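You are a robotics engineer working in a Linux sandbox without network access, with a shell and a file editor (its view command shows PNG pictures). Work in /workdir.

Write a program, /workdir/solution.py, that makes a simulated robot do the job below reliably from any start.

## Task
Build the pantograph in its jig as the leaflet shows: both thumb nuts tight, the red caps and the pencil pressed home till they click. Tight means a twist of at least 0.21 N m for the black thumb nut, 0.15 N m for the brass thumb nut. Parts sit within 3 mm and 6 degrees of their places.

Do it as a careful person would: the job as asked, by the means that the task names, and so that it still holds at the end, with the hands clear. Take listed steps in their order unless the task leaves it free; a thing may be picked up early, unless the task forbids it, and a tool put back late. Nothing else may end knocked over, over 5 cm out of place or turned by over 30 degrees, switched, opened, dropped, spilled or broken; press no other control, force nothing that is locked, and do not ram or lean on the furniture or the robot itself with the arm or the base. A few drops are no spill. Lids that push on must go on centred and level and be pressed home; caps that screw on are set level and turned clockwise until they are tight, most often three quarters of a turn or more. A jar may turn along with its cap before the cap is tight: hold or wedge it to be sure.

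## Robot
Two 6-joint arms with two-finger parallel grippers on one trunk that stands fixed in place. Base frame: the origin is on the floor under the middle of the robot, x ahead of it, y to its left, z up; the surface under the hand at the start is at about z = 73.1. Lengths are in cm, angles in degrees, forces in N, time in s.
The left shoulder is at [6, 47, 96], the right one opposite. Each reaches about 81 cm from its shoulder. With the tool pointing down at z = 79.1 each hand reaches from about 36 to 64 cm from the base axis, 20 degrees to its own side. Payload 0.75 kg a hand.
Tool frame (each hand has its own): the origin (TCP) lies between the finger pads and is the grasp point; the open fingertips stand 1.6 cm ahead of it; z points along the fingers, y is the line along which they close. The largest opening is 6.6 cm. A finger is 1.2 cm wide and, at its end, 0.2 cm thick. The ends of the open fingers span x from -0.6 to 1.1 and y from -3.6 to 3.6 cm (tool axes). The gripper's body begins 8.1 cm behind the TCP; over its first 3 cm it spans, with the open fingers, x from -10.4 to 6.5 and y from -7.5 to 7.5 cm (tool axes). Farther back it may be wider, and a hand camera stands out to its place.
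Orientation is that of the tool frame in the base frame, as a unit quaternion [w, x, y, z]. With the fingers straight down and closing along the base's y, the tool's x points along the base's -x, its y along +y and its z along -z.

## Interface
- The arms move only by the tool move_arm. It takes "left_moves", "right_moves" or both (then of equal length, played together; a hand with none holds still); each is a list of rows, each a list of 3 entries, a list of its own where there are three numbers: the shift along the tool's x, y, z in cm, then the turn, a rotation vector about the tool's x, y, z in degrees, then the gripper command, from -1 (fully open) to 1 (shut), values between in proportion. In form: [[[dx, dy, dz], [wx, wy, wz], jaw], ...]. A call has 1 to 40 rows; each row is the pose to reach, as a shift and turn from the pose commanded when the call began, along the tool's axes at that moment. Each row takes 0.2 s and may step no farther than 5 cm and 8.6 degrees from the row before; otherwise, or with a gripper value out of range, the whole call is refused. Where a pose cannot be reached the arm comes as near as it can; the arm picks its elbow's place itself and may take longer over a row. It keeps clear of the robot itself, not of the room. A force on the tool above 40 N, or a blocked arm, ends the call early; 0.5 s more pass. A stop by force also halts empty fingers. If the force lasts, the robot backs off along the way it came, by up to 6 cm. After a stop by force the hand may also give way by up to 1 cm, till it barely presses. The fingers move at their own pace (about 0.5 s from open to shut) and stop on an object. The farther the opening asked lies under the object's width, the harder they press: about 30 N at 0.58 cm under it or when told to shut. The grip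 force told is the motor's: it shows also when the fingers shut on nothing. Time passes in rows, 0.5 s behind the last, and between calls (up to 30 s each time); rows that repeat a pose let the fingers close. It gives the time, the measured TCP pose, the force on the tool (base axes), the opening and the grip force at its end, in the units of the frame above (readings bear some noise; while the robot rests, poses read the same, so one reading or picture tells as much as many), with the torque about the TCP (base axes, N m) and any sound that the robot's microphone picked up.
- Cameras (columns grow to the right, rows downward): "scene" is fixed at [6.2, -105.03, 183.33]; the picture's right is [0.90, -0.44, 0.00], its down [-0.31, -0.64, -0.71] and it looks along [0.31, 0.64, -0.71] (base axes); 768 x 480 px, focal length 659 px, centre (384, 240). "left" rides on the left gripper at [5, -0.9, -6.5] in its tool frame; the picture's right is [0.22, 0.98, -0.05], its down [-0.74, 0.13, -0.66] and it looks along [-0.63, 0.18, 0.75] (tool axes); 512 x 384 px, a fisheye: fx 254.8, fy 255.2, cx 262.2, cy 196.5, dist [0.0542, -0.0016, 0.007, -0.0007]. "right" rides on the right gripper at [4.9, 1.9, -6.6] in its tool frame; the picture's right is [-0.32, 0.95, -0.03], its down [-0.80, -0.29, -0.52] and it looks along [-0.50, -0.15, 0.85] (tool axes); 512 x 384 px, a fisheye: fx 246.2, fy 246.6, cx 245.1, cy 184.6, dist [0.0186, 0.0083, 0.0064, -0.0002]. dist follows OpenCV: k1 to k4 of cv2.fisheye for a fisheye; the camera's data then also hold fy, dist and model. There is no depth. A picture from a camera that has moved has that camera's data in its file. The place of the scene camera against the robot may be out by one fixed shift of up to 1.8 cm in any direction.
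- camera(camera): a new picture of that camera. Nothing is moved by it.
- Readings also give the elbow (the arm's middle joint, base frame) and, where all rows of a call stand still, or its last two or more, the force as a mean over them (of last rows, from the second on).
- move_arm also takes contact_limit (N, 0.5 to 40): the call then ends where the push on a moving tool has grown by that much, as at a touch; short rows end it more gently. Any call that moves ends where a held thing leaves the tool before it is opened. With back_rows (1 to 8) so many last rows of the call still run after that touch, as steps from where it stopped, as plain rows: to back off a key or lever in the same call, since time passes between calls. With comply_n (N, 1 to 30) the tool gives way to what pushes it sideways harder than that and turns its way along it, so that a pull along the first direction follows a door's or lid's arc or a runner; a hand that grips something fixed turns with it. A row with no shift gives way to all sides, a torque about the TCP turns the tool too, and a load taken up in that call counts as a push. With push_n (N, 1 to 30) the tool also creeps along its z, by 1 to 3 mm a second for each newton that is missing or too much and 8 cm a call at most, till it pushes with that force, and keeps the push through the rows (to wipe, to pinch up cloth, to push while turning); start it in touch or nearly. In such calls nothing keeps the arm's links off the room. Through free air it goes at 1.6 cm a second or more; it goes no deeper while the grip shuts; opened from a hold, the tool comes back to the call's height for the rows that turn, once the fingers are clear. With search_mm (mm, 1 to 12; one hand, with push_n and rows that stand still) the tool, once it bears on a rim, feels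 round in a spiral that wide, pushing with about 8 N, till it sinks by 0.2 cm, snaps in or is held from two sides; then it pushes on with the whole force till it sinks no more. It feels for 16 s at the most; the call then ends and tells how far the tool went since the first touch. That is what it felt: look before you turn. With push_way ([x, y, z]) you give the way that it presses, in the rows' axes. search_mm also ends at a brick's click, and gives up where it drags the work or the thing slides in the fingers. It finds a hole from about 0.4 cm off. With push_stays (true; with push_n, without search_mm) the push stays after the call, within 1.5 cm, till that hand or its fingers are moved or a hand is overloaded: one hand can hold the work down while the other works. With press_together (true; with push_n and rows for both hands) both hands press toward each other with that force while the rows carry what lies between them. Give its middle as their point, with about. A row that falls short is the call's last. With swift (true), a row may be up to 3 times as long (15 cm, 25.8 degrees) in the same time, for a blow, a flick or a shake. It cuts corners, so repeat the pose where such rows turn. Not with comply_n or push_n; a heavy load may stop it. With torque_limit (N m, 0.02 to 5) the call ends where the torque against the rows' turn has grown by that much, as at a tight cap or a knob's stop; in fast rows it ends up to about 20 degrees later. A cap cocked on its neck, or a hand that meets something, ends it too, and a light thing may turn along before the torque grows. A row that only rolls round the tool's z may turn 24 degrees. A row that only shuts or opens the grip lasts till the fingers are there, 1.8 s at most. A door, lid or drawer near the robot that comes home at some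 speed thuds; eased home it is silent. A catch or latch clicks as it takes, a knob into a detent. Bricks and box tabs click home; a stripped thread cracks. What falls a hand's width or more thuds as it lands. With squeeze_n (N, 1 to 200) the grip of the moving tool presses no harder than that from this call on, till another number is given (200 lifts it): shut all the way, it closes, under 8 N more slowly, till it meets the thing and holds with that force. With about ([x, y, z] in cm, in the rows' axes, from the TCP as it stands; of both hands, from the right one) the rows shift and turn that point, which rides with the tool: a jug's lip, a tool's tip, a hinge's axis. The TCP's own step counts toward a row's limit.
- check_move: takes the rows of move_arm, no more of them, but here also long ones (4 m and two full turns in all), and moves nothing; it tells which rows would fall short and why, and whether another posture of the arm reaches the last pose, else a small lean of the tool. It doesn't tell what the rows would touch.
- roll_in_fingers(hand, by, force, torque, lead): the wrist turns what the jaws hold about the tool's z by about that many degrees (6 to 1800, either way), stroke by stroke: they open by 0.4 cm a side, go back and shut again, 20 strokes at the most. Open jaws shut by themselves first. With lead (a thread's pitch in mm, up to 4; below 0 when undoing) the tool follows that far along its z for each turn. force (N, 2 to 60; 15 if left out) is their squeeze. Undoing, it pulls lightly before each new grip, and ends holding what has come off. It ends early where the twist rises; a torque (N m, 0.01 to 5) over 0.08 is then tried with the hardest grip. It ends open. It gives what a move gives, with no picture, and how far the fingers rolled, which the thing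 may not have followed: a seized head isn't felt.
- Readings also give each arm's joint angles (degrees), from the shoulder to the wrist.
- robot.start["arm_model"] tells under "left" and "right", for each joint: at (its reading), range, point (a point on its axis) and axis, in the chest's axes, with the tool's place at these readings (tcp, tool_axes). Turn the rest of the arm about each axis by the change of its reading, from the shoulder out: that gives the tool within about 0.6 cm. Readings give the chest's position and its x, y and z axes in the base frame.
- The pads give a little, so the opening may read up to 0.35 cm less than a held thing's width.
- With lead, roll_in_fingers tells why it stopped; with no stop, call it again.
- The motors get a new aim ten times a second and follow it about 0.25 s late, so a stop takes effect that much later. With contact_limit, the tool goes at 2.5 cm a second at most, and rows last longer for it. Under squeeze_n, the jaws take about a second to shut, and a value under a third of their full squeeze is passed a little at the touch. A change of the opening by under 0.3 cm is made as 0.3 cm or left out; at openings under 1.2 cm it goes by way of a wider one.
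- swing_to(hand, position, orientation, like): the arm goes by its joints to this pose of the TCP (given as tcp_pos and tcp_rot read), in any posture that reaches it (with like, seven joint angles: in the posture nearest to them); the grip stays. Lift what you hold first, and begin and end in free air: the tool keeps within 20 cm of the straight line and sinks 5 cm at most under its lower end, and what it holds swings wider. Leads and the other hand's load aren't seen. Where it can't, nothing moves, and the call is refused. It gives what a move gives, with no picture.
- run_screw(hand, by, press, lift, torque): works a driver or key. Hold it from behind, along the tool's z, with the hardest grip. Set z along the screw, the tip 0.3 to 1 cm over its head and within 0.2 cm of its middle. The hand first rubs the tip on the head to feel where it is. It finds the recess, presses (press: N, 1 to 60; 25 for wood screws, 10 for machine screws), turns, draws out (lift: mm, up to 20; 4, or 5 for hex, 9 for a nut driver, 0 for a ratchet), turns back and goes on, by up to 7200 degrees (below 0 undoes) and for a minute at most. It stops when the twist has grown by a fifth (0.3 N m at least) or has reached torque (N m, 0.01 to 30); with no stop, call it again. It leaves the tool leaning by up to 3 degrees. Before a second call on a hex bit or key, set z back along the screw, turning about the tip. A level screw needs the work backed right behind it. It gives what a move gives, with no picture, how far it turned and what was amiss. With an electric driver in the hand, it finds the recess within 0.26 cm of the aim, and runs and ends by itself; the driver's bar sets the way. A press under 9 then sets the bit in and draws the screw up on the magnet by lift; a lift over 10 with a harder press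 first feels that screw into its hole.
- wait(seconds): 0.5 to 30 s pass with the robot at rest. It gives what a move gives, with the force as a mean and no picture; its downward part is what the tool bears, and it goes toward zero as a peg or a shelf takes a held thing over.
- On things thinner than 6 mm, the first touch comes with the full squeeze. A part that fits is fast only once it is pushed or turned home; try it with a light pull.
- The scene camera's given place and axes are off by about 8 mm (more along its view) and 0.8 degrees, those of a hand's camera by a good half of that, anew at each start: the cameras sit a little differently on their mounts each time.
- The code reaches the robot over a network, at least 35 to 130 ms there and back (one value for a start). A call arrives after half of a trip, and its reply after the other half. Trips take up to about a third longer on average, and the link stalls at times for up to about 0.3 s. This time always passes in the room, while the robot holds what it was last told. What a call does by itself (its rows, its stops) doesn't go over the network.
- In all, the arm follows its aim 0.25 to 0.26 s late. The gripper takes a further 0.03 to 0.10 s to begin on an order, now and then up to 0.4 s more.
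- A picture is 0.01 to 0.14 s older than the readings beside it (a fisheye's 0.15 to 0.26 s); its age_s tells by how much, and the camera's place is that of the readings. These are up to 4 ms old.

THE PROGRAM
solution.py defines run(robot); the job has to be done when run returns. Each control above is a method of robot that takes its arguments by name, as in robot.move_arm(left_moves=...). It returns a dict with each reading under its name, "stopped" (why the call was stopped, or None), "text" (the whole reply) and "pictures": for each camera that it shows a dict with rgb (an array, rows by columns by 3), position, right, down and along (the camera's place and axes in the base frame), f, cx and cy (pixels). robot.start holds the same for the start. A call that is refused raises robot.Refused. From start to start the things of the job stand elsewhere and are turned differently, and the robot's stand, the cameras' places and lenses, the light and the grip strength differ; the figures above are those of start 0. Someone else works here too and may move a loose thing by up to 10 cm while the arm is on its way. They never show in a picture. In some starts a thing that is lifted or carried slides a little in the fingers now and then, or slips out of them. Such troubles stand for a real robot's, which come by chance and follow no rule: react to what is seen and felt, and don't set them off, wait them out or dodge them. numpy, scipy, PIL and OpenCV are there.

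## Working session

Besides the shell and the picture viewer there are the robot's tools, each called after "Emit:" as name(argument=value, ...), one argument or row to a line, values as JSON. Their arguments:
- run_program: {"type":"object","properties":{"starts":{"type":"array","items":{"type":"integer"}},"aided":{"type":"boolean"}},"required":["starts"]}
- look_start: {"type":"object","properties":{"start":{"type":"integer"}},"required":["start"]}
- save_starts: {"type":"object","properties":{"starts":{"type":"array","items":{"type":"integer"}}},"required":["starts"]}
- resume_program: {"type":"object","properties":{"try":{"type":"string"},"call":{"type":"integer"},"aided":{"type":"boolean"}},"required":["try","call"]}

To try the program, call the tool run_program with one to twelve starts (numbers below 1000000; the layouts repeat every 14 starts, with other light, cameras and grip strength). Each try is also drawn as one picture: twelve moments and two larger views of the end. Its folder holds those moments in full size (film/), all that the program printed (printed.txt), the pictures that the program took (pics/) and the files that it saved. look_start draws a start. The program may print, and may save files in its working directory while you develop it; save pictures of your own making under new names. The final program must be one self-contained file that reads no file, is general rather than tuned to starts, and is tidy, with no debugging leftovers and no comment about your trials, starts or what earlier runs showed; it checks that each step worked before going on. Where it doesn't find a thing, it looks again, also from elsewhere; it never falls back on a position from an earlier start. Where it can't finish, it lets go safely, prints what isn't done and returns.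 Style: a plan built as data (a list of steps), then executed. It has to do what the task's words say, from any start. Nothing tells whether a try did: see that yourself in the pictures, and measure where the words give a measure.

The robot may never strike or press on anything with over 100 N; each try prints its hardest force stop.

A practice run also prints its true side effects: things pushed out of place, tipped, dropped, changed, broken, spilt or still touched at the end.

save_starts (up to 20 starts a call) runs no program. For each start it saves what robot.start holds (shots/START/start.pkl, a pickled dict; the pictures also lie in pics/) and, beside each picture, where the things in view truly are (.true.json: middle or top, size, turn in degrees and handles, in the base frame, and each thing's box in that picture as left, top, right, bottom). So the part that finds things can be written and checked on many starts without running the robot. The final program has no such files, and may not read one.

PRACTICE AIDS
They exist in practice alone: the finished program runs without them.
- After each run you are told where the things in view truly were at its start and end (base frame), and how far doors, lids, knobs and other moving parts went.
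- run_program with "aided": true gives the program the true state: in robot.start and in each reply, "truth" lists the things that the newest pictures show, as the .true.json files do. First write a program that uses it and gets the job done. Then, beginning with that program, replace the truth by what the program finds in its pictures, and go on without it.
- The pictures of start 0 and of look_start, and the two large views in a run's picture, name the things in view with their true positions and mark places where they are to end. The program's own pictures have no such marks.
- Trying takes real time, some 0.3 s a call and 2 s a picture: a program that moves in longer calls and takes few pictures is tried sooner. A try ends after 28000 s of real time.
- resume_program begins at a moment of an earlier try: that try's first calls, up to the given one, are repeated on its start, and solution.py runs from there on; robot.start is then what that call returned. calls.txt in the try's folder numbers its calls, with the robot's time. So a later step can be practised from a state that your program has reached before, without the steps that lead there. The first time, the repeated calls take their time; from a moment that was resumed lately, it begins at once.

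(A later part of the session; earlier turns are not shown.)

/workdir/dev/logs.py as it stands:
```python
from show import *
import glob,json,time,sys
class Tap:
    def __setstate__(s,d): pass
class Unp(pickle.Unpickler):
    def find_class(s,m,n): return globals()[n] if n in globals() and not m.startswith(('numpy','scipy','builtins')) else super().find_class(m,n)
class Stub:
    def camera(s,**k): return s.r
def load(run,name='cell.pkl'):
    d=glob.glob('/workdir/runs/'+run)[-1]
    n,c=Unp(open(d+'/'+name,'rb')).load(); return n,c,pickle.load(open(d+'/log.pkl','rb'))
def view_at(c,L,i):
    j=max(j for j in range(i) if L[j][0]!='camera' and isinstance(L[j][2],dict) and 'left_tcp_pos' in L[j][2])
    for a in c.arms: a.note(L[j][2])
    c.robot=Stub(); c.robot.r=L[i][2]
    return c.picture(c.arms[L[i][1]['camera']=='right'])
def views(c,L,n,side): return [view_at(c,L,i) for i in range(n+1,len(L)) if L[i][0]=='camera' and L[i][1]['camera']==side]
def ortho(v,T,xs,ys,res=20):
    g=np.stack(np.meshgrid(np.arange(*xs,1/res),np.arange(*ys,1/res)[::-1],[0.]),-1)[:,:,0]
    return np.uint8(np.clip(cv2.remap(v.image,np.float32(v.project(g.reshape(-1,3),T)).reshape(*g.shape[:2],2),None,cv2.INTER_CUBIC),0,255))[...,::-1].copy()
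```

```bash
cd /workdir && ls && wc -l src/* && cat dev/mk.sh && cat dev/x9.py && cat dev/t4.py
```

```text
__pycache__
dev
pics
runs
shots
solution.py
src
start0
tmp
    23 src/00_head.py
   142 src/10_geometry.py
   264 src/20_solids.py
   271 src/30_vision.py
   248 src/40_arm.py
   132 src/50_rig.py
   371 src/60_cell.py
   106 src/70_planner.py
   198 src/80_handling.py
   165 src/82_fitting.py
   110 src/85_fasten.py
   122 src/87_reach.py
   103 src/90_plan.py
  2255 total
#!/bin/bash
cd /workdir; cat src/*.py > dev/core.py; cat dev/core.py dev/harness.py "$@" > solution.py; python3 -m py_compile solution.py; date
main=job
from logs import *
def world(path):
    n,c=Unp(open('/workdir/runs/'+path,'rb')).load(); S=make_parts(c.scale)
    for p in c.parts: p.solid=S[p.name]; p.__dict__.setdefault('setbacks',0); p.__dict__.setdefault('built',False)
    for a in c.arms: a.reading=PARKED.copy()
    return c
if __name__=='__main__':
  for run in sys.argv[2:]:
    c=world(sorted(glob.glob('/workdir/runs/'+run+'/cell_0*.pkl'))[0][14:]); print('==',run)
    for k,st in enumerate(PLAN):
        G=c.place_of(st); p=min([p for p in c.parts if p.name==st.part and not p.built],key=lambda p:length(p.middle-G[:3,3])); t=time.time(); s=''
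        if sys.argv[1]=='all' or k in eval(sys.argv[1]):
          try:
            for _ in range(3):
                h=c.next_hop(p,c.goals(st,G)); a=h.arm; T0=p.T@h.grasp; a.held=p; a.grip=inv(h.grasp); a.width=h.width
                try: g=c.placing(a,c.goals(st,G) if h.to is None else [h.to]); p.T=canted(a,g)
                finally: a.held=None
                s+=' %s lean %d tip %s q %s ->%s cant %s'%(a.side[0],180-tilt(T0)+.5,apply(h.grasp,FINGERTIP)[::2].round(1),a.joints_for(T0)[[2,5]].round(),a.joints_for(p.T@h.grasp)[1:].round(),g.cant)
                if h.to is None: break
          except Failed as e: s+=str(e)
          print(st.part[:10],st.stations[-1],' '.join(s.split()),'t%.1f'%(time.time()-t))
        p.T=G; p.built=True
```

```bash
cd /workdir && cat src/90_plan* src/87_reach* src/85_fasten*
```

```text
# -------------------------------------------------------------------- the job

# The leaflet's steps.
PLAN = [
    Step("anchor block", ["anchor"], 0, .62),
    Step("tracer pin", ["tracer"], 0, .6),
    Step("pivot pin", ["apex"], 0, .845),
    Step("pivot pin", ["left"], 0, .845),
    Step("pivot pin", ["right"], 0, .845),
    Step("anchor bar", ["anchor", "apex"], DECK, 2.26),
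    Step("short bar", ["tracer", "right"], DECK, 2.26),
    Step("short bar", ["tracer", "left"], DECK + BAR, 1.64),
    Step("pencil bar", ["apex", "pencil"], DECK + BAR, 1.64),
    Step("red cap", ["apex"], DECK + 2 * BAR, 1.03, .15, Reacher.press_apex_cap),
    Step("red cap", ["left"], DECK + 2 * BAR, 1.03, .15, Fastener.press_cap),
    Step("red cap", ["right"], DECK + 2 * BAR, 1.03, .15, Fastener.press_cap),
    Step("brass thumb nut", ["tracer"], DECK + 2 * BAR, .86, .7, Fastener.screw),
    Step("black thumb nut", ["anchor"], DECK + BAR, 1., .84, Fastener.screw),
    Step("pencil", ["pencil"], .12, 3.98, .12, Fastener.press_pencil),
]
# What is done differently where the apex lies too far off for the fingers, by the step's index.
FAR_APEX = {2: dict(put=Reacher.lead_in), 9: dict(put=Reacher.slip_on, fasten=Reacher.prod_cap)}


class Builder(Reacher):
    """Carries out the steps."""

    def plan(self):
        """The steps as they suit the place of the jig."""
        top = apply(self.jig.T, np.append(STATIONS["apex"], 3.5) * self.scale)
        spans = []
        for arm in self.arms:
            stretched = np.r_[bearing(top - SHOULDER[arm.side]), HIGHEST[1] + arm.offsets[1], 0, 0, 0, 0]
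            spans.append(length(top - links(arm.side, stretched)[1][:3, 3]))
        print("   spans", np.array(spans) - FOREARM - HAND)  #D
        changes = FAR_APEX if min(spans) > FOREARM + HAND + 1.4 else {}
        return [step._replace(**changes.get(k, {})) for k, step in enumerate(PLAN)]

    def place_of(self, step):
        ends = np.array([STATIONS[name] for name in step.stations])
        heading = bearing(ends[1] - ends[0]) if len(ends) > 1 else 90
        return self.jig.T @ pose(np.append(ends.mean(0), step.height) * self.scale) @ turn(2, heading)

    def attempt(self, step, part):
        """One go at a step, from whatever state the part is in; returns whether the step is done."""
        goal, proud = self.place_of(step), step.proud * self.scale
        begun = raised(goal, proud + .6 * (part.name in TIGHT))
        self.recover()
        part.fast |= self.clicked()
        if part.setbacks and length(part.middle - apply(goal, part.solid.middle)) < 5:
            self.inspect(part, goal if part.fast else raised(goal, proud), anew=True)
        if not part.fast and not self.sits(part, begun):
            step.put(self, step, part, goal)
        if step.fasten and not part.fast and self.sits(part, begun):
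            part.fast = self.clicked() or step.fasten(self, part, goal)
            self.inspect(part, goal)
        return self.sits(part, goal) and (part.fast or not step.fasten)

    def carry_out(self, step):
        """Tries a step till it is seen to be done."""
        part = self.spare(step.part, self.place_of(step))
        for arm in self.arms:
            arm.heard = ""
        for part.setbacks in range(8):
            try:
                part.built, trouble = self.attempt(step, part), f"the {part.name} does not sit as it should"
            except (Failed, self.robot.Refused) as failure:
                trouble = str(failure)
            if part.built:
                return
            print("   TROUBLE", step.stations, trouble)  #D
        raise Failed(trouble)

    def retire(self):
        """Empties the hands and takes them clear of the work."""
        for arm in sorted(self.arms, key=lambda arm: not arm.held) * 2:
            try:
                self.recover()
                self.park(arm)
            except (Failed, self.robot.Refused) as trouble:
                print("Clearing the hands:", trouble)
                if arm.held:
                    self.let_go(arm)


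def run(robot):
    builder, steps = Builder(robot), list(PLAN)
    try:
        builder.calibrate()
        builder.survey()
        steps = builder.plan()
        while steps:
            print(checkpoint(builder), steps[0].part, steps[0].stations)  #D
            builder.carry_out(steps[0])
            steps.pop(0)
        print(checkpoint(builder), "end")  #D
        print("The pantograph is built.")
    except (Failed, robot.Refused) as trouble:
        print("Stopped:", trouble)
        print("Not done:", ", ".join(f"{step.part} at {'-'.join(step.stations)}" for step in steps))
    builder.retire()


# ------------------------------------------------- beyond the fingers' reach

# A pin slides freely in a bar's hole, so it has to rest on something all the way.  Tipped, it rides up
# the socket's rim on its foot.  Each stage: the bar's lean, how much less the pin leans, and how far
# its foot is short of the place and above the plate.
TIP_OVER = [(15, 14, 0, 0), (40, 15, 0, .3), (65, 15, 0, .55)]
CLIMB_IN = [(65, 15, 3, .55), (65, 15, 1.65, .55), (65, 15, .9, 1.4), (65, 15, .25, 1.45),
            (50, 0, -.15, .95), (35, 0, -.15, .8), (20, 0, -.1, .6), (0, 0, 0, .45),
            (0, 0, -.7, .45), (0, 0, .6, .45), (0, 0, 0, .45)]
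RISING = np.r_[Z, 0, 0, 0]               # the give of a tool whose height matters least


class Reacher(Fastener):
    """Works at an apex that the fingers do not reach, with other parts of the kit as tools."""

    def sight_pair(self, arm, thing, across, anew=True):
        """Fits both the held part and a thing next to it to the same views; returns whether both show."""
        views = self.witness(arm, min(thing, arm.held, key=lambda part: part.solid.radius), anew)
        thing.slack = resting(across, .003)
        return self.in_hand(arm, views) and self.confirm(views, thing, .45)

    def wield(self, arm, eye, T, stages):
        """Leads a pin, whose stem is in the hole at `eye` of the held bar, through the stages."""
        for lean, play, short, high in stages:
            foot = arm.grip @ eye @ turn(2, 30) @ pose(-2.3 * self.scale * turn(0, -play)[:3, 2])
            spot = pose(T[:3, 3]) @ turn(2, bearing((arm.tool @ foot)[:3, 0]))
            arm.creep(spot @ pose(np.array([0, -short, high]) * self.scale) @ turn(0, lean), foot, .15, about(Z))
            print("   wield", lean, (arm.tool @ foot - T)[:3, 3] @ spot[:3, :3], arm.q[1:].round(), tell(self, "pivot pin", T))  #D

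    def thread(self, arm, eye, pin, heading):
        """Lowers the hole at `eye` of the held bar over a standing pin."""
        def over(high):
            return pose(pin.T[:3, 3] + high * self.scale * Z, arm.outward(pin.T)) @ turn(2, heading)

        for look in range(4):
            self.hover(arm, over(3.7), arm.grip @ eye, 1.7)
            if self.sight_pair(arm, pin, .15):
                arm.settle(over(4.4), arm.grip @ eye, .06, .2)
                for high in 3.5, 2.6:
                    arm.creep(over(high), arm.grip @ eye, pace=.1)
                seen = self.sight_pair(arm, pin, .15, anew=False)
                print("   threaded", seen, (arm.held.T @ eye - pin.T)[:3, 3], tell(self, "pivot pin", pin.T))  #D
                if seen and length((arm.held.T @ eye - over(2.6))[:3, 3] / (.3, .3, .7)) < 1:
                    return
        pin.astray = True
        raise Failed(f"the {arm.held.name} does not go over the {pin.name}")

    def lead_in(self, step, pin, place):
        """Stands the pin on the plate, and leads it from there into its socket with a short bar."""
        left, right = self.arms
        bar, eye = self.spare("short bar", place), pose(np.array([PITCH / 2, 0, BAR / 2]) * self.scale)
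        stand = Goal(pose(-7 * right.outward(place)[:, 0]) @ place)
        if pin.astray or tilt(pin.T) > 10 or length((pin.T - stand.T)[:3, 3]) > 1.5:
            self.set_down(self.fetch(pin, [stand]), [stand])
        if bar.astray:
            self.refind(bar)
        over = pose(place[:3, 3] + 3 * Z, left.outward(place))
        self.take_hold(bar, [left], over @ np.array([turn(2, 30), turn(0, 30) @ turn(2, -30)]) @ inv(eye))
        home = Goal(bar.T)
        if left.grip[2, 0] < 0:
            left.grip = left.grip @ turn(2, 180)
        left.withdraw()
        self.thread(left, eye, pin, 26)
        self.park(right)
        self.wield(left, eye, pin.T, TIP_OVER)
        pin.T, pin.astray = place, True
        self.wield(left, eye, place, CLIMB_IN)
        left.creep(raised(bar.T @ eye, 3), left.grip @ eye, pace=.2)
        self.set_down(left, [home])
        self.inspect(pin, place, anew=True)

    def slip_on(self, step, cap, place):
        """Holds the cap exactly over its pin, as low as the fingertips reach there, and lets it slide on."""
        pin = min((part for part in self.parts if part.name == "pivot pin"),
                  key=lambda part: length(part.middle - place[:3, 3]))
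        goals = [Goal(raised(place, step.entry * self.scale + high), 0, 2.5 * high**2)
                 for high in np.arange(.2, 3.5, .2)]
        arm = self.fetch(cap, goals)
        for look in range(12):
            if look % 4 == 0:
                over = self.placing(arm, goals).T
                self.hover(arm, raised(over, -.6), arm.grip, .6)
            if self.sight_pair(arm, pin, .08, anew=look % 4 == 0):
                over = pose((pin.top - over[:3, 3]) * (1, 1, 0)) @ over
                self.st(arm, raised(over, (place - over)[2, 3] + step.entry * self.scale), "over %.2f %.2f %s %s" % (cap.match, pin.match, pin.top - place[:3, 3], arm.q.round()))  #D
                if look % 4 and length((cap.T - over)[:2, 3]) < .05 and tilt(cap.T) < 2.5:
                    self.let_go(arm)
                    arm.withdraw()
                    return self.inspect(cap, raised(place, step.proud * self.scale))
                arm.settle(over, arm.grip, .035, 2, tries=10, give=RISING)
        raise Failed(f"the {cap.name} does not come to hang over its pin")

    def press_apex_cap(self, cap, T):
        """An outstretched arm is weak, so the pencil is tried where the fingertips have failed."""
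        return (self.prod_cap if cap.setbacks > 3 else self.press_cap)(cap, T)

    def prod_cap(self, cap, T):
        """Presses the cap with the pencil for a rod.  The more reach the grasp leaves, the harder the arm can press."""
        goal = Goal(raised(T, cap.solid.high[2] + .8), -1)
        goals = [Goal(pose(spare * X) @ goal.T, goal.cant, 24 - 12 * spare) for spare in np.arange(0, 2.1, .4)]
        self.prod(self.fetch(self.spare("pencil", T), goals), goal, cap, T)
        self.recover()
        return self.clicked()

    def prod(self, arm, goal, cap, T):
        """The rod would slide off if it leant, so the shoulder brings it down the last bit."""
        for _ in range(4):
            before, over = arm.grip, canted(arm, self.placing(arm, [goal]))
            self.hover(arm, over, arm.grip, .9)
            cap.T = raised(T, .15)
            seen = self.sight_pair(arm, cap, .05)
            print("   prod", arm.q.round(1), difference(arm.grip, before) * [1, 1, 1, 57, 57, 57], "%.2f %.2f" % (arm.held.match, cap.match))  #D
            if seen and length(difference(arm.grip, before)[3:]) < .07:
                top = pose(cap.top, over[:3, :3])
                arm.settle(raised(top, .65), arm.grip, .08, 2, give=RISING)
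                self.st(arm, pose(top[:3, 3], (turn(2, bearing(top[:3, 0])))[:3, :3]), "hung")  #D
                arm.follow(np.linspace(arm.q, arm.near(arm.q, raised(top, -.2), grip=arm.grip), 8)[1:], rest=1)
                self.st(arm, pose(top[:3, 3], (turn(2, bearing(top[:3, 0])))[:3, :3]), "landed")  #D
                self.push(arm, top)
                return arm.withdraw()
# --------------------------------------------------------------- making fast

THREAD = .1                              # how far a nut sinks in a turn
DRAG = .06                               # the torque that it takes to turn a loose one


class Fastener(Fitter):
    """Presses parts home and tightens nuts."""

    def push(self, arm, T):
        """Bears down along T's axis ever harder, rocking a little so that nothing binds, till it clicks or slides."""
        q, out, aside, slant = arm.q, 0, 0, -T[:3, 2] @ arm.outward(T)[:, 0]
        leeway = np.array([.9, .9 if arm.held else .42, .9])
        utmost = 4.1 * (HIGHEST[1] + 3.9 - arm.reading[1])       # the shoulder cannot aim beyond its range
        for force in np.minimum((5, 10, 14, 18, 22, 26, 29, 32, 35), utmost):
            rocking = min(force / 4, 5) * np.array([0, -1, -1, 1, 1, 0])
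            going = arm.bear([q] * 6, force, slant * force + out + rocking, aside)
            drift = (arm.tool @ arm.grip - T)[:3, 3] @ arm.outward(T)
            print("   F%d" % force, "%.1f %.1f" % (out, aside), drift, (arm.force @ arm.outward(T)).round())  #D
            if not going or self.clicked() or arm.force[2] > 33 or length(drift / leeway) > 1:
                break
            out, aside = np.clip(out - 15 * drift[0], -8, 8), aside - .6 * drift[1]
        arm.ease()

    def clicked(self):
        return "snap" in self.arms[0].heard

    def press_cap(self, cap, T):
        arm, top = self.touch(cap.top, self.arms, cap)
        self.push(arm, top)
        arm.withdraw()
        return self.clicked()

    def press_pencil(self, pencil, T):
        """The pencil's bar would tip over its rest, so the left hand holds the linkage down meanwhile."""
        left, right = self.arms
        cap = max((part for part in self.parts if part.name == "red cap"), key=lambda part: part.T[1, 3])
        self.take_hold(pencil, [right])
        q = self.touch(cap.top, [left], cap)[0].q
        for force in (5, 10, 14):
            left.bear([q] * 2, force)
        self.push(right, pencil.T)
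        left.ease()
        left.withdraw()
        right.settle(pose((T - pencil.T)[:3, 3] * (1, 1, 0)) @ pencil.T, right.grip, .08, .3, tries=3)
        self.let_go(right)
        right.withdraw()
        return self.clicked()

    def wrench(self, T):
        """The arm, and the nut's frame on its tool, that best suit turning a nut at T."""
        choices = []
        for arm, lean in itertools.product(self.arms, np.r_[0, 7.5:40:2.5]):
            axes = leaning(bearing(T[:3, 3] - SHOULDER[arm.side]), lean, 0)
            tool = pose(T[:3, 3] + Z) @ axes @ pose((-lean / 200, 0, .35 + lean / 150) - FINGERTIP)
            cost = strain(arm, arm.joints_for(tool), tool) + lean / 8 + 1.2 * (lean > 0)
            choices.append((cost, arm, inv(tool) @ T))
        return min(choices, key=lambda choice: choice[0])[1:]

    def tighten(self, arm, T, width):
        """Turns on by little steps while the fingers hold the nut well; yields the torques that it bears."""
        last = 0
        for q in arm.arc(arm.tool @ arm.grip, arm.grip, -3)[:25]:
            if not arm.bear([q] * 2, 9, 2) or arm.width < width - .35 or (T - arm.tool @ arm.grip)[2, 3] > .5:
                return
            print("   twist %.2f w %.2f" % (arm.twist, arm.width))  #D
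            yield (last + arm.twist) / 2
            last = arm.twist

    def screw(self, nut, T):
        """Runs a nut that sits on its stud down, stroke by stroke; returns whether it is tight with a margin."""
        arm, grip = self.wrench(T)
        width, height, margin, snug, tight = nut.solid.widths[0], nut.T[2, 3] - T[2, 3], 1.4, False, False
        self.park(arm.other)
        arm.opening, arm.grip = width + SLOT, grip
        while height > -.4 and not tight:
            place = raised(T, max(height, 0))
            if (arm.adrift or length((arm.tool @ grip - place)[:3, 3]) > 1
                    or abs(arm.q[1] - arm.joints_for(place @ inv(grip))[1]) > 2):
                self.hover(arm, place, grip, 2)
                arm.creep(raised(place, .5), grip)
            arm.follow(arm.arc(raised(place, .5), grip, 7.5))
            place = pose(place[:3, 3]) @ turn(2, bearing((arm.tool @ grip)[:3, 0]))
            arm.settle(place, grip, .12, .15, give=arm.hinge(arm.q, grip))
            arm.fingers(0)
            if abs(arm.width - width) > .4:
                nut.astray = True
                arm.fingers(width + SLOT)
                raise Failed(f"the fingers missed the {nut.name}")
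            stroke = arm.arc(raised(place, (arm.tool @ grip - place)[2, 3]), grip, -6)
            height -= THREAD * max(len(stroke), 8) / 60
            arm.trim[:] = 0
            snug = snug or not arm.bear(stroke, 12, 2, torque_limit=.1)
            if snug:
                twists = [0]
                for twist in self.tighten(arm, T, width):
                    twists.append(twist - DRAG)
                    tight = twists[-1] > margin * TIGHT[nut.name]
                    snug = len(twists) < 8 or max(twists) > .09
                    if tight or not snug:
                        break
                if max(twists) > TIGHT[nut.name]:
                    margin = max(margin - .15, 1)
            print("   stroke", len(stroke), difference(arm.tool @ grip, T)[:3], arm.q[[1, 2, 5]].round(1), "%.1f" % tilt(arm.tool @ grip), arm.force.round(), "%.2f" % arm.twist)  #D
            arm.opening = width + SLOT
            arm.bear([arm.q] * 3, 3)
        arm.withdraw()
        return tight
```

```bash
cd /workdir && cat src/82_fitting* src/80_handling*
```

```text
# ----------------------------------------------------------- putting in place

TIGHT = {"brass thumb nut": .15, "black thumb nut": .21}     # N m


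class Fitter(Handler):
    """Puts parts into their sockets and onto their pins, and sees whether they sit."""

    def witness(self, arm, part, anew=True):
        """A view of the part from the hand that works on it, and if possible one from the other hand."""
        if anew:
            try:
                q = self.viewpoint(arm.other, apply(part.T, part.solid.inner), 11 + part.solid.radius,
                                   [arm.tool @ arm.mount], skip=[part])
                self.travel(arm.other, q, rest=2)
            except Failed:
                return [self.picture(arm)]
        return [self.picture(arm), self.picture(arm.other)]

    def st(self, arm, mouth, word):  #D
        d, axes = difference(arm.held.T, mouth), arm.outward(mouth)  #D
        print("   " + word, d[:3] @ axes, np.degrees(d[3:] @ axes).round(1), (arm.force @ axes).round())  #D
  #D
    def goals(self, step, place):
        """The ways to bring a part to its place.  Leaning towards the arm, it reaches a far place best."""
        ways = {"anchor block": [(.12, 4.5, 0), (.3, 4.5, 6)], "tracer pin": [(0, 5, 0)], "pencil": [(1.75, 0, 0)],
                "pivot pin": [(0, 9, 0), (.1, -10, 1), (.4, -12.5, 3)],
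                "red cap": [(.3, 0, 0)] + [(.55, -cant, 2 + cant / 3) for cant in (2.5, 5, 7.5, 10, 12.5, 15)]}
        return [Goal(raised(place, high * self.scale), cant, cost)
                for high, cant, cost in ways.get(step.part, [(step.proud + .15, 0, 0)])]

    def sweep(self, arm, mouth, cant):
        """Dips the held part's low edge into its socket and slides it to the wall; returns whether it sank."""
        axes, block = arm.outward(mouth), arm.held.name == "anchor block"
        aside = self.random.normal(0, .03)
        outs = (-.45, -.7, -.05) if block else (-.1, -.4, 0) if cant > 0 else (.15, .15, -.35)
        ups = (1. if arm.held.name in POINTED else .5, -.3, -.6)
        above, landed, swept = (pose(axes @ (out, aside, up)) @ mouth for out, up in zip(outs, ups))
        arm.settle(above, arm.grip, .1, .2)
        self.st(arm, mouth, "settled")  #D
        arm.creep(landed, arm.grip, pace=.2)
        self.st(arm, mouth, "landed")  #D
        arm.creep(swept, arm.grip, pace=.04)
        self.st(arm, mouth, "swept")  #D
        arm.creep(raised(mouth, -.7), arm.grip, pace=.1)
        self.st(arm, mouth, "sunk")  #D
        return (arm.held.T - mouth)[2, 3] < (-.35 if block else -.2)

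    def tug(self, arm):
        """Whether the held part resists a light pull to the side."""
        start = arm.held.T
        axes = arm.outward(start)
        arm.creep(pose(axes @ (0, 1, -.03)) @ start, arm.grip)
        moved = (arm.held.T - start)[:3, 3] @ axes[:, 1]
        print("   tug", (arm.held.T - start)[:3, 3] @ axes)  #D
        if moved < .22:
            arm.creep(start, arm.grip)
        return moved < .22

    def lower(self, arm, T):
        """Takes the held part down to T bit by bit, so as not to force it; returns whether it may be let go."""
        stalls = 0
        while stalls < 3:
            gap = (arm.held.T - T)[:3, 3]
            if length(gap[:2]) > .45 or gap[2] < .22:
                return length(gap[:2]) < .45
            arm.creep(raised(T, max(gap[2] - .7, -.1)), arm.grip, pace=.15)
            self.st(arm, T, "lower")  #D
            stalls += (arm.held.T - T)[2, 3] > gap[2] - .15
        return gap[2] < .7 and arm.held.name.endswith("bar")

    def feed(self, arm, mouth, T, views):
        """Leads the pencil's point into the sleeve as the views show it; returns whether its shank followed."""
        bar = next(part for part in self.parts if part.name == "pencil bar")
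        bar.slack = resting(.08, .006)
        self.confirm(views, bar, .45)
        aside = pose((apply(bar.T, PITCH * self.scale * X) - T[:3, 3]) * (1, 1, 0))
        mouth, T = aside @ mouth, aside @ T
        arm.settle(raised(mouth, .3), arm.grip, .08, .2)
        self.st(arm, T, "over %.2f %s" % (bar.match, aside[:2, 3]))  #D
        if length((arm.held.T - T)[:2, 3]) > .22 or not self.peck(arm, raised(mouth, -1.48 * self.scale)):
            arm.withdraw()
            return False
        self.lower(arm, T)
        return True

    def peck(self, arm, mouth):
        """Sets the held part on what it goes onto, a few times if need be; returns whether it went on.

        Pressed down, a part slides away from the arm, so it is landed short.  A nut that has caught
        its thread has hardly sunk, but would take the linkage along if it were lifted again.
        """
        part = arm.held
        ends = np.outer([-1, 1], X) * max(0, part.solid.high[0] - 1.7)
        for spread in (0, .03, .05, .07):
            spot = pose(arm.outward(mouth) @ self.random.normal((-.1, 0, 0), (spread, spread, 0))) @ mouth
            arm.settle(raised(spot, .7 if part.name in TIGHT else .3), arm.grip, .08, .2, points=ends)
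            self.st(arm, mouth, "settled")  #D
            for depth in (.15, .55):
                arm.creep(raised(spot, -depth), arm.grip, pace=.1)
                self.st(arm, mouth, "pecked")  #D
            sunk = (mouth - part.T)[2, 3]
            if (sunk > .04 or self.tug(arm)) if part.name in TIGHT else sunk > .23:
                return True
        return False

    def put(self, step, part, place):
        self.insert(self.fetch(part, self.goals(step, place)), step, place)

    def insert(self, arm, step, place):
        """Lowers the held part till it goes in, lets it go and looks at it."""
        part, seat = arm.held, place[2, 3]
        clear = 1.7 if part.name in POINTED or part.solid.radius > 10 else 1.1
        for look in range(6):
            goal = self.placing(arm, self.goals(step, place))
            mouth = raised(canted(arm, goal), seat + step.entry * self.scale - goal.T[2, 3])
            self.hover(arm, canted(arm, goal), arm.grip, (mouth - goal.T)[2, 3] + clear)
            before, views = arm.grip, self.witness(arm, part, anew=look % 2 == 0)
            seen = self.in_hand(arm, views)
            print("   grip", difference(arm.grip, before) * [1, 1, 1, 57, 57, 57], "m %.2f" % part.match, arm.q.round(1), goal.cant, "" if seen else "in_hand failed")  #D
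            if not seen and look < 2 or length(difference(arm.grip, before)[3:]) > .07:
                continue
            if step.height == 0:
                done = self.sweep(arm, mouth, goal.cant)
            elif part.name == "pencil":
                done = self.feed(arm, mouth, goal.T, views)
            else:
                done = self.peck(arm, mouth) and (part.name in TIGHT or self.lower(arm, canted(arm, goal)))
            if done:
                self.let_go(arm)
                arm.withdraw()
                return self.inspect(part, raised(goal.T, seat + step.proud * self.scale - goal.T[2, 3]))
        raise Failed(f"the {part.name} does not go in")

    def inspect(self, part, T, anew=False):
        """Looks for the part at about T: with the hands that are near, or else from new places."""
        part.T = raised(T, .1)
        part.slack = resting(.08, .1 / part.solid.radius, .3, .1 / max(part.solid.radius, 2))
        views = [self.picture(arm) for arm in self.arms if not anew and not self.parked(arm)]
        part.astray = len(views) < 2 or not self.confirm(views, part, .45)
        if part.astray:
            arm = min(self.arms, key=lambda arm: length(part.middle - SHOULDER[arm.side]))
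            views = self.look(arm, apply(part.T, part.solid.inner), 11 + part.solid.radius,
                              1 if views else 3, views, skip=[part])
            part.astray = not self.confirm(views, part, .45)
        part.astray |= (T - part.T)[2, 3] > 1.05
        print("   seated", not part.astray, "%.2f" % part.match, part.seen, difference(part.T, T) * [1, 1, 1, 57, 57, 57])  #D

    def sits(self, part, T):
        """Whether the part was last seen at T, or lower."""
        if part.astray:
            return False
        marks = np.array([-X, X, Z]) * (part.solid.high if part.solid.symmetry < ROUND else 2 * Z)
        gaps = apply(part.T, marks) - apply(T @ part.solid.spins, marks)
        return bool(((length(gaps[..., :2]) < .4) & (gaps[..., 2] < .2)).all(1).any())


# A step of the work: the part, the stations under its ends, and its height over the plate; how much
# higher it first meets what it goes into or onto; how much higher it rests till it is made fast; what
# makes it fast, and what puts it in place.
Step = namedtuple("Step", "part stations height entry proud fasten put", defaults=(0, None, Fitter.put))


# ---------------------------------------------------------------- handling


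class Handler(Planner):
    """Takes parts up, carries them and lets them go."""

    def hover(self, arm, T, grip, height):
        """Brings `grip` that high over T, with the shoulder already as it should be at T."""
        tool = T @ inv(grip)
        inward = unit(SHOULDER[arm.side] - tool[:3, 3])
        starts = arm.joints_for(pose(np.outer([0, .5, 1, 2, 4], inward)) @ tool)
        starts = starts[np.isfinite(starts).all(1)]
        if not len(starts):
            raise Failed(f"the {arm.side} arm is too short")
        q = starts[0]
        if abs(q[4]) < 10:
            q = q + q[3] * np.array([0, 0, 0, -1, 0, 1])
        q[1] = min(q[1], HIGHEST[1] + arm.offsets[1])
        q = arm.near(q, raised(T, height), grip=grip, give=nodding(q))
        self.travel(arm, q, rest=2, first=True)

    def touch(self, point, arms, *touched):
        """Brings the shut fingertips of one of the arms down on a point, as its `grip`; returns arm and pose.

        A hand that leans far is rolled as well, lest the sharp inner corners of its fingers dig in.
        """
        top, choices = pose(point), []
        leans, rolls = np.array([(lean, roll) for lean in np.arange(0, 68, 1.5)
                                 for roll in ((-35, 35) if lean > 48 else (0,))]).T
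        tips = FINGERTIP + np.outer(leans > 0, .6 * X) - np.outer(np.sign(rolls), .1 * Y)
        for arm, short in itertools.product(arms, (0, .15, .3)):
            spot = pose(-short * arm.outward(top)[:, 0]) @ top
            tools = spot @ leaning(bearing(point - SHOULDER[arm.side]), leans, rolls) @ pose(-tips)
            q = arm.joints_for(tools)
            costs = self.hindrance(arm, q, tools, np.array(0.), self.things(*touched)) + 100 * short**2
            costs += np.fmax(q[:, 1] - arm.offsets[1] - 63, 0)**2 / 5
            choices.append((costs.min(), arm, tools[costs.argmin()], spot))
        cost, arm, tool, spot = min(choices, key=lambda choice: choice[0])
        if not np.isfinite(cost):
            raise Failed("no fingertip gets at the part")
        arm.opening, arm.grip = 0, inv(tool) @ spot
        self.hover(arm, spot, arm.grip, 1.5)
        arm.settle(raised(spot, .3), arm.grip, .1, .2, tries=4)
        arm.creep(raised(spot, -.1), arm.grip, pace=.1)
        print("   touch", arm.side, arm.q.round(1), (arm.tool @ arm.grip - top)[:3, 3] @ arm.outward(top))  #D
        return arm, spot

    def refind(self, part):
        """Looks for a part that is not where it was thought to be: near by, on its tray, and ever more widely."""
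        last, tray = part.middle, self.trays.get("left" if part.name in KIT["left"] else "right")
        rounds = [(last, 12, 22, 0), (last, 20, 28, 1), (last, 32, 34, 2)]
        if tray and length(tray.middle - last) > 15:
            rounds.insert(2, (tray.middle, 22, 28, 1))
        for centre, reach, distance, misses in rounds:
            arm = min(self.arms, key=lambda arm: length(centre - SHOULDER[arm.side]))
            self.park(arm.other)
            views = self.look(arm, self.ground(centre[None]), distance, 4, floor=12, skip=[part])
            if self.search(views, part, centre, reach, misses):
                return
        raise Failed(f"the {part.name} is nowhere to be seen")

    def grasp(self, part, hop):
        arm = hop.arm
        arm.opening = min(hop.width + SLOT, OPEN)
        self.hover(arm, part.T @ hop.grasp, np.eye(4), 2.5)
        part.slack = resting(.1, .12 / part.solid.radius, .03, .004)
        if not self.confirm([self.picture(arm)], part, .45):
            part.astray = True
            raise Failed(f"the {part.name} is not where it was")
        tip = pose(FINGERTIP)
        target = part.T @ hop.grasp @ tip
        arm.creep(raised(target, .4), tip, pace=.6)
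        arm.settle(target, tip, .09, .1, tries=4)
        arm.fingers(0)
        if not hop.width - .7 < arm.width < hop.width + .25 or arm.width < .1:
            arm.fingers(hop.width + SLOT)
            part.astray = True
            raise Failed(f"the fingers missed the {part.name}")
        arm.held, arm.grip = part, inv(arm.tool) @ part.T
        arm.grip[1, 3] = 0
        part.T = arm.tool @ arm.grip
        print("   picked", arm.side, "w %.2f/%.2f" % (arm.width, hop.width), "m %.2f" % part.match, "lean %d" % (180 - tilt(hop.grasp)), apply(inv(arm.grip), FINGERTIP), apply(hop.grasp, FINGERTIP))  #D

    def take_hold(self, part, arms, later=()):
        """Grasps the part with whichever of the arms does that best, minding the poses it is to have later."""
        things = self.things(part)
        costs, tools = map(np.array, zip(*(self.grasp_costs(arm, part, part.T, things) for arm in arms)))
        for T in later:
            costs += [self.grasp_costs(arm, part, T, things)[0] for arm in arms]
        if not np.isfinite(costs.min()):
            part.astray = True
            raise Failed(f"no hand gets at the {part.name}")
        side, k = np.unravel_index(costs.argmin(), costs.shape)
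        self.grasp(part, Hop(arms[side], inv(part.T) @ tools[side, k], part.solid.widths[k], None))
        return arms[side]

    def in_hand(self, arm, views):
        """Finds how the held part sits in the fingers: about as it did, or else slid a good way."""
        part, tool, fits = arm.held, arm.tool, []
        lever = part.T[:3, 3] - apply(tool, FINGERTIP - .4 * Z)
        swing = min(1, 4 / part.solid.radius)
        for loose in (1, 4):
            shifts = [np.r_[shift, 0, 0, 0] for shift in (tool[:3, :3] * (.1 * loose, .05, .1 * loose)).T]
            spins = (tool[:3, :3] * (.03, .05 * loose, .03) * swing).T
            part.slack = np.array(shifts + [np.r_[np.cross(spin, lever), spin] for spin in spins]).T
            part.T = tool @ arm.grip
            if self.confirm(views, part, .5):
                fits.append((part.match - .015 * loose, part.T))
        if fits:
            part.match, part.T = max(fits, key=lambda found: found[0])
            arm.grip = inv(tool) @ part.T
        return bool(fits)

    def let_go(self, arm):
        arm.held = None
        arm.fingers(arm.width + SLOT)

    def set_down(self, arm, goals):
        part, (T, _, loosely) = arm.held, self.placing(arm, goals)
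        self.hover(arm, T, arm.grip, 1.2)
        self.in_hand(arm, [self.picture(arm)])
        arm.settle(raised(T, .1), arm.grip, .3, .1, tries=3)
        self.let_go(arm)
        part.T, part.astray = pose(np.append(part.T[:2, 3], T[2, 3]), T[:3, :3]), bool(loosely)
        arm.withdraw()
        self.park(arm)

    def fetch(self, part, goals):
        """Returns the arm that holds the part in a grasp with which it reaches a goal."""
        for _ in range(6):
            if part.astray:
                self.refind(part)
            if part.name.endswith("bar") and abs(tilt(part.T) - 90) < 30:
                self.topple(part)
            elif part.name == "pencil bar" and tilt(part.T) > 90:
                self.turn_over(part)
            else:
                hop = self.next_hop(part, goals)
                self.grasp(part, hop)
                hop.arm.creep(raised(part.T, 4.6 if part.name == "pencil" else 1.5), hop.arm.grip)
                if hop.to is None:
                    return hop.arm
                self.set_down(hop.arm, [hop.to])
        raise Failed(f"the {part.name} does not come to lie as it should")

    def topple(self, bar):
        """Tips a bar that stands on its edge over onto its underside."""
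        face = unit(bar.T[:3, 2] * (1, 1, 0))
        arm, spot = self.touch(bar.T[:3, 3] + 2 * face + .6 * Z, self.arms)
        bar.astray = True
        arm.creep(pose(-2.5 * face) @ spot, arm.grip, pace=.15)
        arm.withdraw()

    def turn_over(self, bar):
        """Holds an overturned bar out to the other hand, which takes it from the far side and lays it down."""
        giver = self.take_hold(bar, self.arms)
        taker = giver.other
        self.park(taker)
        meeting = pose((36, 0, 100)) @ leaning(bearing(SHOULDER[taker.side] * Y), 90, 180)
        self.travel(giver, rolled_over(giver.joints_for(meeting)), rest=2)
        held_at = apply(inv(giver.grip), FINGERTIP)[0]
        spot = apply(bar.T, (held_at - np.copysign(3.5, held_at), 0, BAR * self.scale / 2))
        grasp = inv(bar.T) @ pose(spot, meeting[:3, :3]) @ turn(0, 180) @ pose(.7 * Z - FINGERTIP)
        taker.opening = OPEN
        self.travel(taker, rolled_over(taker.joints_for(bar.T @ grasp @ pose(-5 * Z))), rest=2)
        bar.slack = resting(.3, .02, .3, .02)
        before = bar.T  #D
        self.confirm([self.picture(taker)], bar, .4)
        print("   handed", bar.match, difference(bar.T, before), giver.q, taker.q)  #D
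        taker.settle(bar.T @ grasp, np.eye(4), .15, .5)
        grip = inv(taker.tool) @ bar.T
        taker.fingers(0)
        if abs(taker.width - giver.width) > .3:
            taker.fingers(OPEN)
            giver, taker = taker, giver
        else:
            self.let_go(giver)
            taker.held, taker.grip = bar, grip
        giver.follow(giver.shift(giver.q, -6 * giver.tool[:3, 2]))
        self.park(giver)
        self.set_down(taker, self.halts(bar, [pose(.8 * Z), pose(2.1 * Z) @ turn(0, 180)]))
        bar.astray = True

    def recover(self):
        """Puts down what the hands still hold; as it hangs in the fingers, if it can't be set down firmly."""
        for arm in self.arms:
            if arm.held:
                hung = turn(1, 180) @ arm.grip
                hung = raised(hung, max(1.9, -apply(hung, arm.held.solid.corners)[:, 2].min()))
                loosely = [goal._replace(cost=20) for goal in self.halts(arm.held, [hung])]
                self.set_down(arm, self.halts(arm.held) + loosely)

    def spare(self, name, T):
        """The part of that name, not yet built in, that is handiest for the place T."""
        return min((part for part in self.parts if part.name == name and not part.built),
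                   key=lambda part: length(part.middle - T[:3, 3]) + 20 * part.astray)
```

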